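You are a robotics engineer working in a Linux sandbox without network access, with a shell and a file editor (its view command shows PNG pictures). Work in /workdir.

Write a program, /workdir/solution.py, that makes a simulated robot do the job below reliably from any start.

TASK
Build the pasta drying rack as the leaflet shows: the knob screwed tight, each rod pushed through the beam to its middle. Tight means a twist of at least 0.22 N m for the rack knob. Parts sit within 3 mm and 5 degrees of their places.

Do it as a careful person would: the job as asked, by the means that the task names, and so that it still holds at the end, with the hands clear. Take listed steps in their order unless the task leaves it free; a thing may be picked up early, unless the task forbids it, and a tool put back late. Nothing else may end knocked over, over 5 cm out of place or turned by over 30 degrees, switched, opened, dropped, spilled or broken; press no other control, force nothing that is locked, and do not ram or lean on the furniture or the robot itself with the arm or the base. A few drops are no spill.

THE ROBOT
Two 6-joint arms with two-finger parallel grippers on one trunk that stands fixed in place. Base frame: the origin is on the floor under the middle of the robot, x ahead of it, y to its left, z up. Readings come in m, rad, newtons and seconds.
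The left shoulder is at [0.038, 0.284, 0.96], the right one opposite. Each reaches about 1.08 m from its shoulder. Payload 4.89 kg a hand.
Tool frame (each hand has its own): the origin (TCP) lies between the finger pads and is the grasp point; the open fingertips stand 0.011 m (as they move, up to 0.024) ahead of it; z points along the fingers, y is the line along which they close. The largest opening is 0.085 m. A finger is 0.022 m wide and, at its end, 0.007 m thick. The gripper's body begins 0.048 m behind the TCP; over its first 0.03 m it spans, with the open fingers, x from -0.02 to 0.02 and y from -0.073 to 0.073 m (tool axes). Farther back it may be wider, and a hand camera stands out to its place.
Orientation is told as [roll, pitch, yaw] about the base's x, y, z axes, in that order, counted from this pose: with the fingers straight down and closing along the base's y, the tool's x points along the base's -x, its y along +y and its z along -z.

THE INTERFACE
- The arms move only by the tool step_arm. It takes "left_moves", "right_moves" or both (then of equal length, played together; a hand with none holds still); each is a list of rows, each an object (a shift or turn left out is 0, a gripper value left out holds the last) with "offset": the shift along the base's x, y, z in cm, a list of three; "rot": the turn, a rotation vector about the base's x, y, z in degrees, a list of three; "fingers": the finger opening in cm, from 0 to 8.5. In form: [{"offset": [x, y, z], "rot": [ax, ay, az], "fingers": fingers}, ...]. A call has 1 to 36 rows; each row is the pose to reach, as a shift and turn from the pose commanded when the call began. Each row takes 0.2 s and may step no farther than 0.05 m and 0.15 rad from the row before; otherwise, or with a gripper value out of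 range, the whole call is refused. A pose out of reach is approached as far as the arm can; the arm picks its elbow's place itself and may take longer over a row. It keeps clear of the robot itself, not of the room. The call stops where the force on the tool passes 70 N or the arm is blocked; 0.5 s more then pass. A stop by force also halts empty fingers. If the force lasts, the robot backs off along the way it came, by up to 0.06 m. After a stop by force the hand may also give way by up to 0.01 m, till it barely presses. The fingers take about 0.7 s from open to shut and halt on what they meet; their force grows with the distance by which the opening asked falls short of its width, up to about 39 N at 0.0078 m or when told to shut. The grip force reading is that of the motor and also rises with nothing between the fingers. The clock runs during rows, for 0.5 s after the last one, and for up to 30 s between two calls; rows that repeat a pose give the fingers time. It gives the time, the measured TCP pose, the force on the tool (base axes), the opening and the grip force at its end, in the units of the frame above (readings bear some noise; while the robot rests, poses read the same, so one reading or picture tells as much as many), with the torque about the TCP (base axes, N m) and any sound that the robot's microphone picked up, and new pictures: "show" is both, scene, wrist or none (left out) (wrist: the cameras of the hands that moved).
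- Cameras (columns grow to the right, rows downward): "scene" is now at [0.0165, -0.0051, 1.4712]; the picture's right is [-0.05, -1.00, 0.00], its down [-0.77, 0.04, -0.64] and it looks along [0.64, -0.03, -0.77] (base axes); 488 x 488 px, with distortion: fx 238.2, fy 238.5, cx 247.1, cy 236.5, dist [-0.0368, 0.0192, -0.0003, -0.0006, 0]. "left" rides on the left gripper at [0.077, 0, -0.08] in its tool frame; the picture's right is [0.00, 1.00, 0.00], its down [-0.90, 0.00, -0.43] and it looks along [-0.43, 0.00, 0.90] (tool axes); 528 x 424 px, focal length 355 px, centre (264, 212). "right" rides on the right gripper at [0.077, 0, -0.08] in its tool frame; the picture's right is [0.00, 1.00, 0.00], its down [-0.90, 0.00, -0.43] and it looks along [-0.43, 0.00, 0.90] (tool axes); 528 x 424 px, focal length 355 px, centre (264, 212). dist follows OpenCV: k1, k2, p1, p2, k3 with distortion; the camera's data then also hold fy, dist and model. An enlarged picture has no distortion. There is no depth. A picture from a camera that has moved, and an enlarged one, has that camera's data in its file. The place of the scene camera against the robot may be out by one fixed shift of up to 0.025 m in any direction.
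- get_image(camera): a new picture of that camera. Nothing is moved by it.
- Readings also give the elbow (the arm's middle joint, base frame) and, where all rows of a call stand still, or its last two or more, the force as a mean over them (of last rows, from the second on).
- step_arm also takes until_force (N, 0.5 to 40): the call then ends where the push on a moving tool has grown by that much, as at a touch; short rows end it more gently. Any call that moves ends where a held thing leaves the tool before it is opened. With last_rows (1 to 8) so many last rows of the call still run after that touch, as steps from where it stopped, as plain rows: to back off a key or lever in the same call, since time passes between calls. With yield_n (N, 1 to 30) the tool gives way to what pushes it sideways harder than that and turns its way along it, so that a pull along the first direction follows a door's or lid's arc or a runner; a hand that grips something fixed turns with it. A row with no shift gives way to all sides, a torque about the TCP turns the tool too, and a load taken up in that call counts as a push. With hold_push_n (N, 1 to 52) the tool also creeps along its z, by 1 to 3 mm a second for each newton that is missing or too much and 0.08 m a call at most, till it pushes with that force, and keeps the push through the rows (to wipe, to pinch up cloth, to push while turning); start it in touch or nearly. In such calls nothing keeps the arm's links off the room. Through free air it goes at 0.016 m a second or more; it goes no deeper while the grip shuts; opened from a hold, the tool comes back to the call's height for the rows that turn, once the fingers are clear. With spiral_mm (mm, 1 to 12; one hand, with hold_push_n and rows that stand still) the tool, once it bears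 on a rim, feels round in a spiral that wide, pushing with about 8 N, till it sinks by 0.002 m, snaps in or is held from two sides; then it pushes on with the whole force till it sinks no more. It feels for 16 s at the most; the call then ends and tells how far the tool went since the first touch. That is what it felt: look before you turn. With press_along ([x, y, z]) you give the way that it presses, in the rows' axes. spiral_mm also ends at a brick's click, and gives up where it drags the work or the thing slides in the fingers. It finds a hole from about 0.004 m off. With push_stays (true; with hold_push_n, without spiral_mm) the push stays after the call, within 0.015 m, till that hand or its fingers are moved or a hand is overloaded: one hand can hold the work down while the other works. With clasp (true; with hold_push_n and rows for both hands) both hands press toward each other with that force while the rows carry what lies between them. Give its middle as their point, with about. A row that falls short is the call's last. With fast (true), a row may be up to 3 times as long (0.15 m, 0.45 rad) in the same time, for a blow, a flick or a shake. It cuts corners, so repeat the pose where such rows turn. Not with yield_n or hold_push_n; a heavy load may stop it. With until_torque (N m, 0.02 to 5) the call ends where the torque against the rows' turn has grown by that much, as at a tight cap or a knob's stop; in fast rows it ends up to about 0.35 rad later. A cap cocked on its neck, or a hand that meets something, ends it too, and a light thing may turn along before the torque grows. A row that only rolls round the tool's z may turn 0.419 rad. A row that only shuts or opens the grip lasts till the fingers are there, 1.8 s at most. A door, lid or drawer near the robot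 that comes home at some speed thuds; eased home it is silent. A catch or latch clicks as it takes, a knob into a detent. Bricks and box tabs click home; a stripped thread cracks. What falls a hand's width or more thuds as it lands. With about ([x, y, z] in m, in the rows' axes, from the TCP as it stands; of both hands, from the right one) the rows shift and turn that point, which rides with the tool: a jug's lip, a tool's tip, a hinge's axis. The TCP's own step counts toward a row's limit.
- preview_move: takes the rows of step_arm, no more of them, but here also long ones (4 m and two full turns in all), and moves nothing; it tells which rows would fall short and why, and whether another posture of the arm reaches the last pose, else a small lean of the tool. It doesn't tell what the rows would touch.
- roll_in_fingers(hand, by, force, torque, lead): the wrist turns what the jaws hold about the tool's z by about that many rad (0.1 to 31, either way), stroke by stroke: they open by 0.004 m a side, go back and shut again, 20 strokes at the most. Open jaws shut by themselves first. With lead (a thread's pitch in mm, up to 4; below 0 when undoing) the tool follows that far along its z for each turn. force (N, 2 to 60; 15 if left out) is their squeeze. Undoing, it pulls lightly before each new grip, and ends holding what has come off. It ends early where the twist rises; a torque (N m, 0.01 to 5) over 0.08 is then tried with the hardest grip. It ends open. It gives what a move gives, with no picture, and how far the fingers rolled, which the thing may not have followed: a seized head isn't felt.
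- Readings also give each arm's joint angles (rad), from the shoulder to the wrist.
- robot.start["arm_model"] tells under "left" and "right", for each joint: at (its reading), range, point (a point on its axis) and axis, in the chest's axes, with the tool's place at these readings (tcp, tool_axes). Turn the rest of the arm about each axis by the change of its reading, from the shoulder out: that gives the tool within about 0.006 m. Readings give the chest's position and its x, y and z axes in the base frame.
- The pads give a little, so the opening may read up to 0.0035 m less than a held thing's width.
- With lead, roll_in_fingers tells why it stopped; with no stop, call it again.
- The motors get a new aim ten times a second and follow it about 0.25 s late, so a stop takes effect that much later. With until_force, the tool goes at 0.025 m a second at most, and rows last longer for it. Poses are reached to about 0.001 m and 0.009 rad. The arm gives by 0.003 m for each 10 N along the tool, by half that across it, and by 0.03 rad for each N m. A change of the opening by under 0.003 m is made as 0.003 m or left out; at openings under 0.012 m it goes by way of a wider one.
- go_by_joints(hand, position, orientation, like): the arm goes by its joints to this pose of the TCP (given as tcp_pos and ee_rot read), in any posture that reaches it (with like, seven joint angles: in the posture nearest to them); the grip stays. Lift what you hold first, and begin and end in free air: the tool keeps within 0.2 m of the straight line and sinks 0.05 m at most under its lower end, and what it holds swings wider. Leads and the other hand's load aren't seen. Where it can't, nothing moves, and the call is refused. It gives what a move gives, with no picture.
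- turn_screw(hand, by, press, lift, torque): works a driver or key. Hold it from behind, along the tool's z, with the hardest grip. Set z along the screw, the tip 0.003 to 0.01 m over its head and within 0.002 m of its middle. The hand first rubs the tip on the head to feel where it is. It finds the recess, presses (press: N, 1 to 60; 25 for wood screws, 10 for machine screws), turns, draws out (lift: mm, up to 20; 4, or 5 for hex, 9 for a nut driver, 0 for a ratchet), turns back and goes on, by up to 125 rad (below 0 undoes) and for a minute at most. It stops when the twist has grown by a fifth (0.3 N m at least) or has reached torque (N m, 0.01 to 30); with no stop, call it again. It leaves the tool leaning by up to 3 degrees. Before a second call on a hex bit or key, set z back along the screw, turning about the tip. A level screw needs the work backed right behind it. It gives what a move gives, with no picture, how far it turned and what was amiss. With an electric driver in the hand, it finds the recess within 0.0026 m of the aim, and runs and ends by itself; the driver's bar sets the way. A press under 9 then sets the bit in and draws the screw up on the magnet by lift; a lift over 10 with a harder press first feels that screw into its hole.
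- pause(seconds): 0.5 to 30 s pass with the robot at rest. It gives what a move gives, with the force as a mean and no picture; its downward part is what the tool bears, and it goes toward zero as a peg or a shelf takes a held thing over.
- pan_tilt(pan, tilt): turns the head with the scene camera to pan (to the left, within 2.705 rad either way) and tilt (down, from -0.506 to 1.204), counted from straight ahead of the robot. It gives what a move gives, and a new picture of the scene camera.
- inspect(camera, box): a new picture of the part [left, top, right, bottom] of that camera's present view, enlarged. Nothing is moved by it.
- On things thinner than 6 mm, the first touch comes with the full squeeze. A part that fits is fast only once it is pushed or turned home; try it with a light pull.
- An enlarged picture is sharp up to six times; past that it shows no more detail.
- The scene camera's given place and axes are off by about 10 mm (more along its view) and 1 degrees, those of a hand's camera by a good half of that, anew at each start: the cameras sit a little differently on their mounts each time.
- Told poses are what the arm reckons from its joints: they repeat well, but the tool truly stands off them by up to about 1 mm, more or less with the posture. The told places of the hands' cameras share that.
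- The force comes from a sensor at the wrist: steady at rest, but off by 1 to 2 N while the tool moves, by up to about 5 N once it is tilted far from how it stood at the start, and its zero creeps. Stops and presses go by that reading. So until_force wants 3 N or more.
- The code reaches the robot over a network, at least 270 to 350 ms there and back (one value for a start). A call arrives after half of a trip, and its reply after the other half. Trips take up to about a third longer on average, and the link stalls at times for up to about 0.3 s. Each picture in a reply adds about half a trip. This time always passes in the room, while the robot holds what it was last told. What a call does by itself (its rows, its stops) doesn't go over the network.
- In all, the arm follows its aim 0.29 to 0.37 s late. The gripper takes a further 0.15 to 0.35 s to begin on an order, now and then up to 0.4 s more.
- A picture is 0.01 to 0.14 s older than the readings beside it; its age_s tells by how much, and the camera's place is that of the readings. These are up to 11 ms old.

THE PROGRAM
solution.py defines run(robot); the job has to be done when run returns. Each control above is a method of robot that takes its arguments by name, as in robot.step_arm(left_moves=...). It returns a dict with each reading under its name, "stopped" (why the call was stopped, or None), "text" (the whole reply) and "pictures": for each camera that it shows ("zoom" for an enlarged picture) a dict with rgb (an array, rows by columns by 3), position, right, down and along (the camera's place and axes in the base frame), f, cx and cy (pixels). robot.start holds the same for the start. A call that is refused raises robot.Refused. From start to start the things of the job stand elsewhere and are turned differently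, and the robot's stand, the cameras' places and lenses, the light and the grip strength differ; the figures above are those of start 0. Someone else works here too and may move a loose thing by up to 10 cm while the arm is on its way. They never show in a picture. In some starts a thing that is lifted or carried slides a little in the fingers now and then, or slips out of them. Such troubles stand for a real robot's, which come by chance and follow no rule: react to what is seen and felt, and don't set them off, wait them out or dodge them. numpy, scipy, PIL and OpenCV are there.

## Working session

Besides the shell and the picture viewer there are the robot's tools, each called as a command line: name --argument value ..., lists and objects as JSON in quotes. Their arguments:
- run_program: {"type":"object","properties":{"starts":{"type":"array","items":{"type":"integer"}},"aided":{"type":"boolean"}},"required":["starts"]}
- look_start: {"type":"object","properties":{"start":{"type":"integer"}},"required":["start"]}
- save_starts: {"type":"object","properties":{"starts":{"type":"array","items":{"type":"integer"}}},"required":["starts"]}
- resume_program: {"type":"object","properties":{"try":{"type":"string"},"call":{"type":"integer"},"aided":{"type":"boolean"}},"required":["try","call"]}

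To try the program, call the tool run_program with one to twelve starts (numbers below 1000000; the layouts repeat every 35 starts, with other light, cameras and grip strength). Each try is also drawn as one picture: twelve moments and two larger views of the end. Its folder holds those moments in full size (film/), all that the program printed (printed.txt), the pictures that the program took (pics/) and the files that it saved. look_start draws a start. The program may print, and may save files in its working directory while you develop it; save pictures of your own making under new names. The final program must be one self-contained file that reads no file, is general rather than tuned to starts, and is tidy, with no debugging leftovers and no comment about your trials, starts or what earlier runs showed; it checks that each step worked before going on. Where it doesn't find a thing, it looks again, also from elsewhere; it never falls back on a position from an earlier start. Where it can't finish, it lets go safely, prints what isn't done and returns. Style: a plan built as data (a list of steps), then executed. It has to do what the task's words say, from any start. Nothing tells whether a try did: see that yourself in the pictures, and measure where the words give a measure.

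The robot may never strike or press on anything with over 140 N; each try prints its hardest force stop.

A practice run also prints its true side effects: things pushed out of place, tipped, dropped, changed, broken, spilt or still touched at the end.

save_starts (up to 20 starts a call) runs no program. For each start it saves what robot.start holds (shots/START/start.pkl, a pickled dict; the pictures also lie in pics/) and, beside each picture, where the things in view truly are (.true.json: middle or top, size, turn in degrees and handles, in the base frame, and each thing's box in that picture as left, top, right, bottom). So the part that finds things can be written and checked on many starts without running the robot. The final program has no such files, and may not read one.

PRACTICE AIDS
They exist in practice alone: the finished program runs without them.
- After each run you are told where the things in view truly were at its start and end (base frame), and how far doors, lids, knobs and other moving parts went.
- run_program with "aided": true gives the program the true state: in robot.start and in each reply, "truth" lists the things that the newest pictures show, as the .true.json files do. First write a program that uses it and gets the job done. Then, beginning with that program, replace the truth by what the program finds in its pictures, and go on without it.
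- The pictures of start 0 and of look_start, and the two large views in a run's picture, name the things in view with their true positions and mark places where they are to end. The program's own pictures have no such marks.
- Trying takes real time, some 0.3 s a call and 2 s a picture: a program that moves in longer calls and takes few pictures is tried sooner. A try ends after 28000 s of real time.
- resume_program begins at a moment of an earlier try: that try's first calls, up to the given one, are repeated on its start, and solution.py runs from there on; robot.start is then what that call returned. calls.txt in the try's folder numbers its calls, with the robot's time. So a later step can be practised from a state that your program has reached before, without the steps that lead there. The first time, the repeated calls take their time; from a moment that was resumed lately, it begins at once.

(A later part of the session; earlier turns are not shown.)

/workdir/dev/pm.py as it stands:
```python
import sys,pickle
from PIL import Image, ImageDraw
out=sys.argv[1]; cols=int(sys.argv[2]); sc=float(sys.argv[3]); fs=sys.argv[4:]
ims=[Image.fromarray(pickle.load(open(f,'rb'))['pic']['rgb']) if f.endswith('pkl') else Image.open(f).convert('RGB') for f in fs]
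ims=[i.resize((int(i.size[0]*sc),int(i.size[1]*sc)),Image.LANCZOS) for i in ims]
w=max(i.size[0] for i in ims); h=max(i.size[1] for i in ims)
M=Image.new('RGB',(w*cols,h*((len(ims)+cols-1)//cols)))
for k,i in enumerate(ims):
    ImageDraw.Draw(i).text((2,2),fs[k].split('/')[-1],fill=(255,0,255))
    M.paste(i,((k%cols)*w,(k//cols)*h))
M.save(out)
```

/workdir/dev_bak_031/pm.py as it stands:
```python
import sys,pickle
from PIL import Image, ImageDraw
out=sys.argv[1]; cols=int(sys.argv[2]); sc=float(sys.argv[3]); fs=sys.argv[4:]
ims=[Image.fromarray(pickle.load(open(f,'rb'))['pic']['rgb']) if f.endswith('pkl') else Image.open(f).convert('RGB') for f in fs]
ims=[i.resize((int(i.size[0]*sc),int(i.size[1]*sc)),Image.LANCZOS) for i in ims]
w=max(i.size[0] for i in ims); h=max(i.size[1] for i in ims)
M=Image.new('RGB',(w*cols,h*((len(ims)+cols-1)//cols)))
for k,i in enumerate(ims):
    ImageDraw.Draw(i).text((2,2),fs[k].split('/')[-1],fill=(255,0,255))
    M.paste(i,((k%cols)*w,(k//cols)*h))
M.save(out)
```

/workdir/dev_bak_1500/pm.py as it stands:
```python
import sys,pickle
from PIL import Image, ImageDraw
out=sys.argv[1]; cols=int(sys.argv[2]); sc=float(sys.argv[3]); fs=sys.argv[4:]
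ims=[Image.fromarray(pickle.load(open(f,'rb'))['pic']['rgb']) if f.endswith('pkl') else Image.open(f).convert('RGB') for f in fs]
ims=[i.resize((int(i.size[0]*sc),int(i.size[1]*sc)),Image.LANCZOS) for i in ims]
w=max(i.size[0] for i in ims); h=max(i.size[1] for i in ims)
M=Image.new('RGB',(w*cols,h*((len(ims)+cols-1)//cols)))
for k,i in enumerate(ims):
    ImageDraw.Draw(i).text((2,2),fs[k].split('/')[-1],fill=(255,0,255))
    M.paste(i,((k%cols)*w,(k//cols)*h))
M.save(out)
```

```bash
cd /workdir/dev; cat f_find.py; cat g_bench.py
```

```text
# ---------------------------------------------------------------- finding things on the table

CELL = 0.003
FAR = 1.02   # nothing is put down beyond this, where the leaflet and other things stand
GRID = np.stack(np.meshgrid(np.arange(0.45, 1.16, CELL), np.arange(-0.75, 0.75, CELL), indexing="ij"), -1)


def corners(blocks):
    return fill(blocks, 1.0)[:, :3]


def greenness(rgb):
    red, green, blue = np.moveaxis(rgb, -1, 0)
    return np.clip((green - np.maximum(red, blue)) / (green + red + 10), -0.01, 0.06)


def plan_view(views, height, shade=greenness):
    """The shade of each cell of the table's plan at this height, mainly as the nearest view has it; NaN if unseen."""
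    points = np.dstack([GRID, np.full(GRID.shape[:2], height)])
    total, weights = np.zeros((2, *GRID.shape[:2]))
    for view in views:
        image = shade(view.smooth)
        for screen in view.screens:
            box = corners([screen])
            if apply(inv(view.camera), box)[:, 2].min() > 0.005:
                cv2.fillConvexPoly(image, cv2.convexHull(np.round(view.pixels(box)).astype(np.int32)), np.nan)
        seen = cv2.remap(image, view.pixels(points).astype(np.float32), None, cv2.INTER_LINEAR, borderValue=np.nan)
        weight = np.isfinite(seen) * norm(points - view.camera[:3, 3], axis=2) ** -12
        total, weights = total + weight * np.nan_to_num(seen), weights + weight
    return (total / np.where(weights > 0, weights, np.nan)).astype(np.float32)


def table_edges(views, top):
    """The lines (normal and offset) that bound the green table top."""
    green = plan_view(views, top)
    patches = cv2.connectedComponents(cv2.erode((green > 0.015).astype(np.uint8), np.ones((3, 3))))[1]
    sure = np.bincount(patches[green > 0.04], minlength=patches.max() + 1)
    sure[0] = 0
    return ConvexHull(GRID[(sure > 0.15 * sure.max())[patches]]).equations


def stencil(kind, yaw, halo):
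    """Weights that answer to the thing's footprint and, by the weight of the halo, to bare table all round it."""
    half = int(norm(corners(kind.blocks)[:, :2], axis=1).max() / CELL) + 6
    cells = np.stack(np.meshgrid(*[CELL * np.arange(-half, half + 1)] * 2, indexing="ij"), -1) @ turn(Z, yaw)[:2, :2]
    if kind.period:
        out = np.min([np.max(np.abs(cells - b.frame[:2, 3]) - b.half[:2], -1) for b in kind.blocks], 0)
    else:
        out = norm(cells, axis=-1) - kind.width / 2
    inside, around = np.clip(0.5 - out / CELL, 0, 1), np.clip(2 - np.abs(out - 0.009) / CELL, 0, 1)
    return (inside / inside.sum() - halo * around / around.sum()).astype(np.float32) / (1 + halo)


def solidity(views, height):
    return np.nan_to_num(1 - 2 * np.clip(plan_view(views, height) / 0.05, 0, 1))


def likely_places(kind, plan, level, edges, count, halo=1):
    """The poses at which the plan looks most like the thing, and how much."""
    on_table = np.max(GRID @ edges[:, :2].T + edges[:, 2], -1) < -0.015
    yaws = np.arange(0, kind.period or 1, 2.5 if kind is ROD else 4)
    answers = np.stack([cv2.filter2D(plan * on_table, -1, stencil(kind, yaw, halo), borderType=cv2.BORDER_CONSTANT)
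                        for yaw in yaws])
    best = answers.max(0) * on_table
    for _ in range(count):
        cell = np.unravel_index(best.argmax(), best.shape)
        at = pose((*GRID[cell], level)) @ turn(Z, yaws[answers[:, cell[0], cell[1]].argmax()])
        yield at, best[cell]
        local = (GRID - GRID[cell]) @ at[:2, :2]
        best[np.all(np.abs(local) < np.maximum(0.7 * kind.blocks[0].half[:2], 0.015), -1)] = 0


def flattened(thing, top):
    """The pose nearest to a thing's in which it lies flat on the table or, a rod, on its rest."""
    levels = top + np.array([ROD_RADIUS, RAIL_TOP] if thing.kind is ROD else [thing.kind.level])
    level = min(levels, key=lambda z: abs(z - thing.pose[2, 3]))
    return pose((*thing.pose[:2, 3], level)) @ turn(Z, heading(thing.pose[:, 0]))


def lies_flat(thing, top):
    flat = placed(flattened(thing, top), thing.kind.blocks)
    return norm(corners(thing.blocks()) - corners(flat), axis=1).max() < 0.0045


def overlaps(thing, others):
    frame, half = thing.blocks()[0]
    axis = carried(frame, np.linspace(-1, 1, 21)[:, None] * (half[0], 0, 0, 0))
    return np.mean(clearance(axis[:, None], [b for other in others for b in other.blocks()]) < 0.001) > 0.4


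def glimpse(kind, views, at, known):
    """Fits a thing that lies flat at about this pose, in the view that shows most of it beside the known things."""
    screens = [b for thing in known if {kind, thing.kind} != {ROD, REST} for b in thing.blocks(0.005)]
    view = max((view.behind(screens) for view in views),
               key=lambda v: len(visible_outline(v, kind.outline, at)[0]) ** 2 / norm((v.camera - at)[:3, 3]))
    return fit(kind.outline, [view], at,
               (0.01, 0.01, 0.01 if kind in (BASE, ROD) else 0, 0, 0, 3 if kind.period else 0), 0.007)


def still_there(thing, views, top, others):
    fitted = glimpse(thing.kind, views, thing.pose, others)
    distance, angle = gap(fitted.pose, thing.pose)
    return lies_flat(thing, top) and fitted.support > PLAUSIBLE and distance < 0.01 and angle < 3


def find(kind, views, top, edges, known, count):
    """Up to so many things of this kind that the views show lying flat beside the known ones."""
    screens = [b for thing in known if {kind, thing.kind} != {ROD, REST} for b in thing.blocks(0.005)]
    ends = [np.eye(4)] + [shift(x=POST_TOP) @ turn(Z, 180)] * (kind is POST)
    level = top + (ROD_RADIUS + RAIL_TOP) / 2 if kind is ROD else top + kind.level
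    plan = solidity([view.behind(screens) for view in views],
                    level + kind.blocks[0].frame[2, 3] + 0.7 * kind.blocks[0].half[2])
    candidates, found = [], []
    for at, likeness in likely_places(kind, plan, level, edges, count + 3):
        fitted = max((glimpse(kind, views, at @ end, known) for end in ends), key=lambda f: (f.support - 0.5) * f.count)
        if likeness > 0.4 and fitted.support > PLAUSIBLE:
            candidates.append((likeness * fitted.support, Thing(kind, fitted.pose)))
    for _, thing in sorted(candidates, key=lambda entry: -entry[0]):
        if kind is not BASE:
            thing.pose = flattened(thing, top)
        if not overlaps(thing, known + found):
            found.append(thing)
    return found[:count]


def opened(plan, size):
    """The plan without what is narrower than this."""
    disc = cv2.getStructuringElement(cv2.MORPH_ELLIPSE, (int(size / CELL) | 1,) * 2)
    return cv2.morphologyEx(plan, cv2.MORPH_OPEN, disc)


def suspects(kind, views, top, edges, known):
    """Where a part may lie that isn't clear of all else: narrow things on the green, dark or pale spots anywhere."""
    views = [view.behind(b for thing in known if kind.period or thing.kind is not BASE for b in thing.blocks(0.003))
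             for view in views]
    if kind.period:
        plan = solidity(views, top + 0.015)
        plan[opened(plan, 2 * kind.blocks[0].half[1] + 0.02) > -0.5] = 0
    else:
        plan = plan_view(views, top + 0.03, lambda rgb: np.log(20 + rgb[..., 2]) * (1 if kind is SPACER else -1))
        plan = np.fmax(plan, np.nanmedian(plan))
        plan = opened(plan, 0.4 * kind.width) - opened(plan, 2 * kind.width)
    plan *= (GRID[..., 0] < FAR) & (np.abs(GRID[..., 1]) < 0.65)
    return [at for at, _ in likely_places(kind, plan, top + kind.level, edges, 4, not kind.period)]


ATTITUDES = {POST: [np.eye(4), turn(Z, 180)], BEAM: [turn(X, roll) for roll in (0, 90, 180, 270)],
             SPACER: [np.eye(4)] + [turn(Z, yaw) @ turn(Y, tilt)
                                    for yaw in range(0, 180, 30) for tilt in (45, -45, 90)],
             KNOB: [np.eye(4), turn(Y, 180)] + [turn(Z, yaw) @ turn(Y, tilt)
                                                for yaw in range(0, 360, 45) for tilt in (55, 90, 135)]}


def recognise(kind, views, at, known):
    """The part that lies about here or somewhat higher, in any attitude and maybe on others; None if there is none."""
    at = at @ kind.blocks[0].frame
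    spread = (0.024, 0.008), (0.015, 0.003), (0.024, 0.004), None, (12, 2), (4, 2)
    moves = shift(z=0.02) @ (lattice(*spread) if kind.period else lattice((0.021, 0.003), (0.021, 0.003), spread[2]))
    core = np.linspace(-0.8, 0.8, 5)[:, None] * (kind.blocks[0].half[0] * bool(kind.period), 0, 0, 0)
    moves = moves[clearance(carried(at @ moves, core), [b for thing in known for b in thing.blocks()]) > 0.001]
    freedom = (0.005, 0.003, 0.003, 5 * (kind is not ROD), 2, 2) if kind.period else (0.003, 0.003, 0.003, 12, 12, 12)
    blur = np.clip(0.001 * pixels_per_metre(views[0], kind.outline, at), 1.5, 8)
    fits, starts = [], 8 if kind is ROD else 4 if kind.period else 2
    for attitude in ATTITUDES.get(kind, [np.eye(4)]) if len(moves) else []:
        own = attitude @ inv(kind.blocks[0].frame)
        for start in sweep(views, moved(kind.outline, own), at, moves, blur, starts, 120):
            fitted = fit(moved(kind.outline, own), views, start, freedom, 0.003)
            backed = fitted.support > 0.75 or kind is ROD and fitted.quality > 0.6
            if backed and fitted.count > 60 and not overlaps(Thing(kind, fitted.pose @ own), known):
                fits.append(fitted._replace(pose=fitted.pose @ own))
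    return Thing(kind, max(fits, key=lambda f: f.support + f.weakest).pose) if fits else None


# ---------------------------------------------------------------- the rack, and how its parts are held

@dataclass(eq=False)
class Seat:
    """A part's place in the rack. The rack's frame lies on top of the post, x along the beam."""
    kind: Kind
    pose: np.ndarray
    side: str = "left"   # the hand that brings the part
    entry: float = 0.0   # how far over its place the part meets the socket or the stud
    hover: float = 0.0   # how far over that it is aimed
    rest: float = 0.0    # how far over its place it comes to rest
    drop: float = 0.002  # from how far over that it may be let go

    def blocks(self, rack, grow=0.0):
        return placed(rack @ self.pose, self.kind.blocks, grow)


STUD, DECK = STUD_TOP - POST_TOP, BEAM_TOP - NOTCH_DEPTH
BASE_SEAT = Seat(BASE, shift(z=-POST_TOP - SOCKET_FLOOR))
POST_SEAT = Seat(POST, shift(z=-POST_TOP) @ turn(Y, -90), entry=BOSS_TOP - SOCKET_FLOOR, hover=0.012)
BEAM_SEAT = Seat(BEAM, shift(z=-NOTCH_DEPTH), entry=STUD + NOTCH_DEPTH, hover=0.008)
SPACER_SEAT = Seat(SPACER, shift(z=DECK) @ turn(Z, 30), entry=STUD - DECK, hover=0.015, drop=0.012)
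KNOB_SEAT = Seat(KNOB, shift(z=DECK + SPACER_TOP) @ turn(Z, 30), entry=STUD - DECK - SPACER_TOP, hover=0.015,
                 rest=0.006)
ROD_SEATS = [Seat(ROD, shift(x, 0, HOLE_HEIGHT - NOTCH_DEPTH) @ turn(Z, 90), "right") for x in HOLES]
SEATS = [BASE_SEAT, POST_SEAT, BEAM_SEAT, SPACER_SEAT, KNOB_SEAT, *ROD_SEATS]

HOVER, LIFT, SIDE_STEP = 0.08, 0.06, 0.05
SAG = 0.06   # room under a carried rod, in case that it droops
STAND_OFF = 0.042   # how near to the beam's middle the fingers come with a rod
TOP_VIEW = hand_pose((-0.04, 0, 0.14), 0, -20)   # of the left hand on the rack
ROD_VIEW = hand_pose((-0.089, 0, 0.126), 0, -25)   # of the right hand on a rod in its seat
SQUARE_VIEW = hand_pose((0, -0.13, 0.17), 90, -14)   # of the right hand on the beam and the base
STEADY_HOLD = hand_pose((0, 0, -0.1), 0, -80)   # of the left hand on the post, under the beam
ROD_WAY = [(-0.08, 0.11), (-0.16, 0.06), (-0.16, -0.009), (-0.143, -0.009)]   # along and over the hole's axis


def before(seat):
    return SEATS[:SEATS.index(seat)]


def rack_outline(seats):
    """The edges near the top of the post, with these parts in their seats."""
    def crown_outline(eye):
        out = []
        for seat in seats:
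            edges = moved(seat.kind.outline, seat.pose)(eye)
            others = [b for other in seats if other is not seat for b in other.blocks(np.eye(4), -0.0002)]
            out.append(edges[(edges[:, 2] > -0.03) & ~hidden(edges[:, :3], eye, others)])
        return np.vstack(out)
    return crown_outline


def stations(seat, rack, tool):
    """The poses that the tool, at this pose on the part, passes on its way into the seat and out again."""
    home = rack @ seat.pose @ tool
    if seat.kind is ROD:
        *way, home = [rack @ seat.pose @ shift(x, 0, z) @ tool for x, z in ROD_WAY + [(-STAND_OFF, 0)]]
    else:
        way = [shift(z=seat.entry + seat.hover) @ home @ shift(y=side * SIDE_STEP) for side in (1, -1)]
    return np.array(way + [home, home @ shift(z=-LIFT)])


Grasp = namedtuple("Grasp", "tool opening cost")


def grasps(kind, point, fingers, leans, yaws=(0,), offsets=(0,)):
    """Poses of the tool in a part's frame. fingers: how low their tips reach and their opening, from roomy to tight."""
    out = []
    for (rank, (floor, opening)), lean, yaw, offset in product(enumerate(fingers), leans, yaws, offsets):
        tool = hand_pose(point + offset * X, yaw, lean)
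        balls = carried(tool, hand_balls(kind.width))
        tool = tool @ shift(z=(np.min(balls[:, 2] - balls[:, 3]) - floor) / -tool[2, 2])
        out.append(Grasp(tool, opening, 2 * rank + abs(lean) / 25 + 60 * abs(offset)))
    return out


def all_round(kind, height, beyond):
    """Grasps on a round part from all sides, with the fingertips so far beyond this height on its axis."""
    return [Grasp(hand_pose(height * Z, 0, lean) @ shift(z=beyond - fingertip(kind.width)), kind.width + 0.012, 0)
            for lean in range(-180, 180, 15)]


def tipped(kind, degrees, up=Z):
    """The change of a part's pose as it tips by so much on the table: a long one about its length."""
    middle, half = kind.blocks[0]
    axes = turn(X if kind.period else Y, degrees)
    rise = (np.abs(up @ axes[:3, :3]) - np.abs(up)) @ half * (kind is not ROD)
    return pose(rise * up) @ middle @ axes @ inv(middle)


LEANS = (0, -15, -28, 15, 30, 45, 60)
ROLLS = {ROD: range(-40, 41, 5), POST: (0, 25, -25), BEAM: (0, 18, -18, 28, -28)}
FINGERS = {BASE: [(0.0225, OPEN)], POST: [(-0.009, 0.045), (-0.003, 0.033)], BEAM: [(0.008, 0.045), (0.013, 0.034)],
           SPACER: [(0.001, 0.04), (0.001, 0.033)], KNOB: [(0.006, 0.05), (0.009, 0.042)],
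           ROD: [(-0.0138, 0.028), (-0.009, 0.024), (-0.004, 0.02)]}
TO_CARRY = {BASE: grasps(BASE, 0.028 * Z, FINGERS[BASE], LEANS[:5]),
            POST: grasps(POST, 0.12 * X, FINGERS[POST], LEANS, (0, 180)),
            BEAM: grasps(BEAM, 0.02 * Z, FINGERS[BEAM], LEANS),
            SPACER: grasps(SPACER, 0.011 * Z, FINGERS[SPACER] + [(0.004, 0.032)], LEANS),
            KNOB: grasps(KNOB, 0.016 * Z, FINGERS[KNOB], LEANS),
            ROD: grasps(ROD, 0 * X, FINGERS[ROD][-1:], LEANS, offsets=(0, 0.05, -0.05, 0.09, -0.09))}
TO_BUILD = {POST: grasps(POST, 0.08 * X, FINGERS[POST][:1], (45,)),
            BEAM: grasps(BEAM, 0.02 * Z, FINGERS[BEAM], (0, -10)),
            SPACER: grasps(SPACER, 0.004 * Z, FINGERS[SPACER], (0, -15)),
            KNOB: grasps(KNOB, 0.016 * Z, FINGERS[KNOB], (0,)),
            ROD: grasps(ROD, 0 * X, FINGERS[ROD], (-32,))}
< truncated lines 283-295 >
...can be taken, and what speaks against each.

    A long part that lies far off is taken with the hand leaning sideways; a square one tips up as the fingers shut.
    """
    turns, costs = [], []
    for yaw, roll in product(np.arange(0, 360, kind.period or 15), ROLLS.get(kind, [0])):
        turns.append(turn(Z, yaw) @ tipped(kind, roll, up @ turn(Z, yaw)[:3, :3]))
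        costs.append(abs(roll) / (25 if kind is ROD else 5) if kind.period else 10 * abs(up @ turns[-1][:3, 1]))
    return np.array(turns), np.array(costs)


# ---------------------------------------------------------------- the work place

PARKS = {"left": hand_pose((0.5, 0.55, 1.1)), "right": hand_pose((0.5, -0.55, 1.1))}
FIRST_GUESS_OF_TOP = 0.74


class Bench:
    """The two hands, and what is known of the table and the things on it."""

    def __init__(self, robot):
        readings = dict(robot.start)
        self.hands = {side: Hand(robot, readings, side) for side in PARKS}
        self.top, self.edges, self.back = FIRST_GUESS_OF_TOP, None, FAR + 0.04
        self.loose, self.built, self.rack = [], [], None

    def lying(self, kind):
        return [thing for thing in self.loose if thing.kind is kind]

    def place(self, seat):
        return self.rack @ seat.pose

    def open_seats(self):
        return [seat for seat in SEATS if seat not in self.built]

    def things(self, without=None):
        """All known things, loose or built."""
        return ([thing for thing in self.loose if thing is not without]
                + [Thing(seat.kind, self.place(seat)) for seat in self.built])

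    def lacking(self, kind):
        """How many things of this kind are neither built nor known to lie about."""
        return sum(seat.kind is kind for seat in self.open_seats()) + (kind is REST) - len(self.lying(kind))

    def strays(self):
        """The loose things that have fallen over or on others, the highest first."""
        return sorted((thing for thing in self.loose if not lies_flat(thing, self.top)),
                      key=lambda thing: -thing.pose[2, 3])

    def furniture(self):
        return [block((0.5, -1.2, 0.6), (1.5, 1.2, self.top - 0.003)), block((self.back, -1.2, 0.6), (1.5, 1.2, 1.3)),
                block((0.6, 0.7, 0.6), (1.5, 1.2, 1.0)), block((0.6, -0.8, 0.6), (1.5, -1.2, 1.0))]

    def blocks(self, without=None, grow=0.0):
        """The blocks of all loose and built parts but this one."""
        return ([b for thing in self.loose if thing is not without for b in thing.blocks(grow)]
                + [b for seat in self.built if seat is not without for b in seat.blocks(self.rack, grow)])

    def surroundings(self, thing):
        """What a hand has to keep clear of at a loose thing; the fingers may come down to what a stray one lies on."""
        return self.furniture() + placed(shift(z=-0.004 * (thing in self.strays())), self.blocks(thing))

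    def steadying_arm(self, rack):
        left = self.hands["left"]
        return left.blocks(left.arm.solve([rack @ STEADY_HOLD])[0][0])

    def surroundings_at(self, seat, thing, berth=0.015, steadied=True):
        """The same by the time that this seat's turn has come."""
        gone = {other.kind for other in before(seat) if other not in self.built} - {ROD}
        others = [b for other in self.loose if other is not thing and other.kind not in gone for b in other.blocks()]
        rack = [b for other in before(seat) for b in other.blocks(self.rack, berth * (other is not BASE_SEAT))]
        arm = self.steadying_arm(self.rack) if steadied and seat.kind is ROD else []
        return self.furniture() + others + rack + arm

    def clutter(self):
        """Blocks that cover all places where a part may be, for as long as these aren't known."""
        seats = self.open_seats()[:1] if self.built else []
        return ([block((0.5, -1.2, 0.6), (1.5, 1.2, self.top + 0.05))]
                + [b for seat in seats for b in seat.blocks(self.rack)])

    def go(self, side, tool, opening=None, avoid=()):
        """Brings a hand to a pose, with the other one out of the way."""
        (other,) = PARKS.keys() - {side}
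        if not self.hands[other].steadying:
            self.park(other)
        self.travel(side, tool, opening, avoid)
        return self.hands[side]

    def travel(self, side, tool, opening=None, avoid=()):
        hand, (other,) = self.hands[side], [hand for hand in self.hands.values() if hand.side != side]
        if hand.steadying:
            hand.let_go(0.06)
        table = block((0.5, -1.2, 0.6), (1.5, 1.2, self.top))
        hand.travel(tool, [table, *self.furniture(), *self.blocks(), *other.blocks(other.angles), *avoid], opening)

    def park(self, side):
        if gap(self.hands[side].tool, PARKS[side])[0] > 0.02:
            self.travel(side, PARKS[side], OPEN)

    def inside(self, points):
        """How far each set of points keeps within the table's edges."""
        return -np.max(points[..., :2] @ self.edges[:, :2].T + self.edges[:, 2], (-1, -2))

    def take_stock(self, views):
        """At first finds all things in the views; later, follows the rack and forgets what isn't where it lay."""
        first = self.edges is None
        self.edges = table_edges(views, self.top)
        if self.built:
            for base in find(BASE, views, self.top, self.edges, self.things()[len(self.loose) + 1:], 1):
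                rack = self.rack_on(flattened(base, self.top))
                distance, angle = gap(rack, self.rack)
                if distance > 0.006 or angle > 3:
                    self.rack = rack
        self.loose = [thing for thing in self.loose if still_there(thing, views, self.top, self.things(thing))]
        for kind in filter(self.lacking, KINDS if first else [REST]):
            for thing in find(kind, views, self.top, self.edges, self.things(), self.lacking(kind)):
                self.top = thing.pose[2, 3] if kind is BASE else self.top
                self.note(thing)

    def note(self, thing):
        self.loose.append(thing)
        self.back = max(self.back, corners(thing.blocks())[:, 0].max() + 0.03)

    def rack_on(self, base):
        """The rack's frame over a base at this pose, turned as nearly as can be like the present one."""
        return min(base @ spins(BASE)[0] @ inv(BASE_SEAT.pose), key=lambda rack: gap(rack, self.rack)[1])


# ---------------------------------------------------------------- planning

Pick = namedtuple("Pick", "cost side thing spin grasp goal")


def efforts(hand, places, grasp, blocks):
    """For each of a part's poses: how awkward it is to take the part or to leave it there."""
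    tools = places @ grasp.tool
    out = hand.effort(tools, grasp.opening, blocks)
    for further, opening in ((tools @ shift(z=-HOVER), OPEN), (shift(z=LIFT) @ tools, grasp.opening)):
        good = np.isfinite(out)
        if good.any():
            out[good] = np.maximum(out[good], hand.effort(further[good], opening, blocks))
    return out


def plan_take(bench, side, thing, grasp, blocks):
    turns, costs = spins(thing.kind, thing.pose[2, :3])
    costs = costs + grasp.cost + efforts(bench.hands[side], thing.pose @ turns, grasp, blocks)
    for tool in bench.hands[side].in_vain:
        costs += 5 * (norm((thing.pose @ turns @ grasp.tool - tool) * (0.02, 0.02, 0.02, 1), axis=(1, 2)) < 0.005)
    return Pick(costs.min(), side, thing, turns[costs.argmin()], grasp, None)


def cheapest(picks):
    return min((pick for pick in picks if np.isfinite(pick.cost)), key=lambda pick: pick.cost, default=None)


def serves(bench, seat, rack, tool, opening):
    """Does the seat's hand, at this pose on its part, get it into a rack that stands there?"""
    blocks = bench.furniture() + [b for other in before(seat) for b in other.blocks(rack, -0.003)]
    return np.isfinite(bench.hands[seat.side].effort(stations(seat, rack, tool), opening, blocks, 0)).all()


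def grasps_into(bench, seat, rack):
    return [grasp for grasp in TO_BUILD[seat.kind] if serves(bench, seat, rack, grasp.tool, grasp.opening)]


def workable(bench, rack):
    """Do the hands reach all that there is to do on a rack that stands there?"""
    holds = rack @ np.array([TOP_VIEW, STEADY_HOLD @ shift(z=-HOVER), STEADY_HOLD])
    return (np.isfinite(bench.hands["left"].effort(holds, OPEN, bench.furniture())).all()
            and all(grasps_into(bench, seat, rack) for seat in SEATS[1:]))


def due(bench, kind):
    """The parts to choose from. A rod that has left the rest goes first, since the growing rack may cover it."""
    return [thing for thing in bench.lying(kind) if thing.pose[2, 3] < bench.top + 0.011] or bench.lying(kind)


def plan_fetch(bench, seat):
    """The best way to take a part for this seat from where it lies, or None."""
    usable = grasps_into(bench, seat, bench.rack)
    return cheapest(plan_take(bench, seat.side, thing, grasp, bench.surroundings_at(seat, thing))
                    for thing in due(bench, seat.kind) for grasp in usable)


def free_spots(bench, kind, without, near):
    """Poses at which such a thing lies clear of all else and of the rack's site, and what speaks against each."""
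    middle = kind.blocks[0].frame[0, 3] * X
    grid = lattice((0.21, 0.03), (0.6, 0.03), None, None, None, (180, 15 if kind.period else 30))
    spots = shift(0.8, 0, bench.top + kind.level) @ grid @ pose(-middle)
    ends = carried(spots, fill(kind.blocks, 1.0))
    inside = np.where(ends[..., 0].max(1) < FAR, bench.inside(ends), 0)
    spots, inside = spots[inside > 0.025], inside[inside > 0.025]
    site = BASE_SEAT.blocks(bench.rack) if kind is not BASE and bench.rack is not None else []
    apart = clearance(carried(spots, fill(kind.blocks, 0.03)), bench.blocks(without) + site)
    away = norm((spots @ pose(middle))[:, :2, 3] - near[:2], axis=1)
    costs = 40 * np.maximum(0.06 - apart, 0) + 30 * np.maximum(0.06 - inside, 0) + 5 * away
    return spots[apart > 0.03], costs[apart > 0.03]


def plan_put(hand, grasp, goals, costs, blocks):
    """The cost of the best of these goals for a thing that is held so, and that goal."""
    order = np.argsort(costs)[:np.count_nonzero(np.isfinite(costs))]
    if not len(order):
        return np.inf, None
    order = np.unique(order[(np.linspace(0, 1, 300) ** 2 * (len(order) - 1)).round().astype(int)])
    costs = costs[order] + efforts(hand, goals[order], grasp, blocks)
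    return costs.min(), goals[order][costs.argmin()] if np.isfinite(costs.min()) else None


def plan_carry(bench, thing, goals, costs):
    """The best way to bring a thing to one of the goals, or None. The hand keeps well off the rack where it can."""
    roomy, tight = (bench.surroundings(thing) + [b for seat in bench.built[1:] for b in seat.blocks(bench.rack, berth)]
                    for berth in (0.015, 0.004))
    usable = TO_RIGHT[thing.kind] if thing.kind in TO_RIGHT and thing in bench.strays() else TO_CARRY[thing.kind]
    for blocks in [roomy, tight][:len(bench.built) or 1]:
        takes, best = [plan_take(bench, side, thing, grasp, blocks) for side in bench.hands for grasp in usable], None
        for take in sorted(takes, key=lambda pick: pick.cost):
            if np.isfinite(take.cost) and (best is None or take.cost + costs.min() < best.cost):
                cost, goal = plan_put(bench.hands[take.side], take.grasp, goals, costs, roomy)
                best = cheapest([take._replace(cost=take.cost + cost, goal=goal), *filter(None, [best])])
        if best:
            return best
    return None


def plan_handy(bench, thing):
    """A way to lay a part where its hand can take it for the rack, or at least carry it on; else toward the rack."""
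    seat = next(seat for seat in bench.open_seats() if seat.kind is thing.kind)
    spots, costs = free_spots(bench, thing.kind, thing, thing.blocks()[0].frame[:3, 3])
    if not len(spots):
        return None
    direct = grasps_into(bench, seat, bench.rack)
    direct = direct[-1:] if thing.kind is ROD else direct[:1]
    elsewhere = np.where(norm((spots - thing.pose)[:, :3, 3], axis=1) < 0.05, np.inf, 0)
    for usable, berth, ban in ((direct, 0.05, 0), (direct, 0.025, elsewhere),
                               (TO_CARRY[thing.kind][::5], 0.02, elsewhere)):
        blocks = bench.surroundings_at(seat, thing, berth, usable is direct)
        ease = np.min([efforts(bench.hands[seat.side], spots, grasp, blocks) for grasp in usable], 0, initial=np.inf)
        pick = plan_carry(bench, thing, spots, costs + ease + ban)
        if pick:
            return pick
    return plan_carry(bench, thing, spots, costs + elsewhere + 10 * norm((spots - bench.rack)[:, :2, 3], axis=1))


def plan_rehouse(bench, thing):
    """A way to make a part handy or, where the fingers don't get at it, to move one of its neighbours."""
    neighbours = [other for other in bench.loose if other is not thing and other.kind not in (BASE, REST)
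                  and clearance(fill(other.blocks()), thing.blocks()) < 0.03]
    return next(filter(None, (plan_handy(bench, part) for part in [thing] + neighbours)), None)


def plan_right(bench, thing):
    """A way to lay a stray part flat on a free spot or, where one go won't do, to turn it nearer to that."""
    spots, costs = free_spots(bench, thing.kind, thing, thing.blocks()[0].frame[:3, 3])
    picks = []
    for stage, tilt in enumerate(STAGES.get(thing.kind, [0]) if len(spots) else []):
        goals = np.vstack([spots @ tipped(thing.kind, degrees) for degrees in (tilt, -tilt)])
        averted = (1 + goals[:, 0, 2]) * (thing.kind is KNOB)   # a lying knob is best taken with its top to the robot
        picks.append(plan_carry(bench, thing, goals, np.tile(costs, 2) + stage * (4 + 3 * averted)))
    return cheapest(filter(None, picks))


def plan_looks(bench, hand, thing):
    """The cost of the best two poses from which the hand's camera sees a thing from unlike sides, and these poses."""
    middle, points = thing.blocks()[0].frame, fill(thing.blocks(), 0.03)[:, :3] + 0.02 * Z
    tools = np.array([hand_pose(middle[:3, 3], yaw, lean) @ shift(z=-away)
                      for yaw, lean, away in product(range(0, 360, 20), range(-30, 61, 15), (0.12, 0.18, 0.26))])
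    costs = hand.effort(tools, OPEN, bench.surroundings(None) + bench.clutter(), 0.02)
    ways = (tools @ hand.mount - middle)[:, :3, 3]
    view, screens = View(hand.lens, None), bench.blocks(grow=-0.002)
    for k in np.flatnonzero(np.isfinite(costs)):
        view.camera, view.screens = tools[k] @ hand.mount, screens + placed(tools[k], finger_screens(OPEN))
        costs[k] += 5 * norm(ways[k]) - 10 * np.mean(view.sees(points))
    ways = (ways / norm(ways, axis=1)[:, None] @ middle[:3, :3])[:, bool(thing.kind.period):]
    apart = norm(ways[:, None] - ways, axis=2)
    pairs = np.where(apart > 0.25, costs[:, None] + costs - 20 * np.minimum(apart, 0.5), np.inf)
    return pairs.min(), tools[list(np.unravel_index(pairs.argmin(), pairs.shape))]
```

```bash
cd /workdir/dev; R=/workdir/runs/032_start132/pics; python pm.py /workdir/pics/m.png 3 1 $R/000_scene.png $R/032_left.png $R/035_left.png $R/070_left.png $R/072_left.png $R/076_right.png; cat t_ph4.py; cat t_sus2.py
```

```text
from cl import *
run='031_start33'; top=0.7395
known=[Thing(REST,shift(0.879,-0.301,top)@turn(Z,105))]+[Thing(ROD,shift(x,y,top+RAIL_TOP)@turn(Z,105)) for x,y in((0.781,-0.327),(0.936,-0.286),(0.975,-0.276))]
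rack=shift(0.821,0.152,0.981)@turn(Z,-47); built=[Thing(s.kind,rack@s.pose) for s in SEATS[:7]]
for trio in (('466_right','469_left','471_left'),('496_right','499_left','501_left')):
    vs=[cv(run,n,n[4:]) for n in trio]; edges=table_edges(vs,top)
    for t in known:
        others=[o for o in known+built if o is not t]
        f=glimpse(t.kind,vs,t.pose,others); print(t.kind.name,still_there(t,vs,top,others),np.round(f[1:],2),(f.pose-t.pose)[:3,3]*1000)
    print('find',[(t.pose[:3,3],round(heading(t.pose[:,0]))) for t in find(ROD,vs,top,edges,known+built,1)])
    print('suspects',[(s[:3,3],round(heading(s[:,0]))) for s in suspects(ROD,vs,top,edges,known+built)])
imgs=[]
for pair in (('477_right','479_right'),('489_right','492_zoom'),('492_zoom','494_right'),('507_right','509_right'),('511_right','513_zoom')):
    vs=[cv(run,n,'right') for n in pair]
    A=sum(np.eye(3)-np.outer(v.tool[:3,2],v.tool[:3,2]) for v in vs); p=np.linalg.solve(A,sum((np.eye(3)-np.outer(v.tool[:3,2],v.tool[:3,2]))@v.tool[:3,3] for v in vs))
    t=recognise(ROD,vs,pose(p)@turn(Z,105),known+built)
    print(pair,p,t and (t.pose[:3,3],t.pose[:3,0],np.round(fit(ROD.outline,vs,t.pose,(0.001,)*3+(0,1,1))[1:],2)))
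    if t: imgs+=[show(v,[(ROD.outline,t.pose)],1.2) for v in vs]
if imgs: save(imgs,2)
from vl import *
import re, inspect
from multiprocessing import Pool
src=open('/workdir/dev/f_find.py').read()
a=src.index('def suspects'); b=src.index('ATTITUDES =')
old=src[a:b]
def variant(repl):
    g=dict(G); exec(old.replace("plan = np.nan_to_num(plan, nan=np.nanmedian(plan))",repl),g); return g['suspects']
V=[variant("plan = np.nan_to_num(plan, nan=np.nanmedian(plan))"),variant("plan = np.fmax(plan, np.nanmedian(plan))"),variant("plan = np.fmax(plan, np.nanmedian(plan) - 0.1)")]
cases=[]
for f in sorted(glob.glob('/workdir/runs/0[123]*/log.txt')):
    run=f.split('/')[-2]; L=open(f).read().split('\n')
    vs=sorted(int(re.findall(r'v(\d+)',p)[-1]) for p in glob.glob(f'/workdir/runs/{run}/v*.pkl'))
    for i,l in enumerate(L):
        m=re.match(r'\[(\d+)\] stock top \S+ missing \[(.*?)\]',l)
        if not m: continue
        for kind in (SPACER,KNOB):
            if kind.name not in m[2]: continue
            # truth: the next successful examine of this kind before any take
            t=None
            for q in L[i+1:]:
                if '] take ' in q: break
                mm=re.search(r'examine_%s\S* at .*?\(\'mid\', array\(\[(.*?)\]'%kind.name[:4],q)
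                if mm: t=np.array(mm[1].split(','),float); break
            if t is None and run=='030_start1': t=np.array([.744,.209,.75])
            if t is None and run=='030_start6': t=np.array([.709,.36,.75])
            if t is not None and len([n for n in vs if n<=int(m[1])])>=3 and [n for n in vs if n>int(m[1])]: cases.append((run,int(m[1]),kind.name,t,vs))
def one(c):
    run,k,name,t,vs=c; kind=KN[name]
    try:
        views=[load(f'{run}/v{n:03d}.pkl')[0] for n in [n for n in vs if n<=k][-3:]]
        d=load(f'{run}/v{[n for n in vs if n>k][0]:03d}.pkl')[1]
        known=[Thing(KN[n],p) for n,p in d['loose']]+[Thing(SEATS[i].kind,d['rack']@SEATS[i].pose) for i in d['built']]
        edges=table_edges(views,d['top'])
        r=[next((j for j,s in enumerate(v(kind,views,d['top'],edges,known)) if norm(s[:2,3]-t[:2])<0.021),'-') for v in V]
    except Exception as e: r=repr(e)
    return run,k,name,t,r
for r in Pool(4).map(one,cases): print(*r)
```

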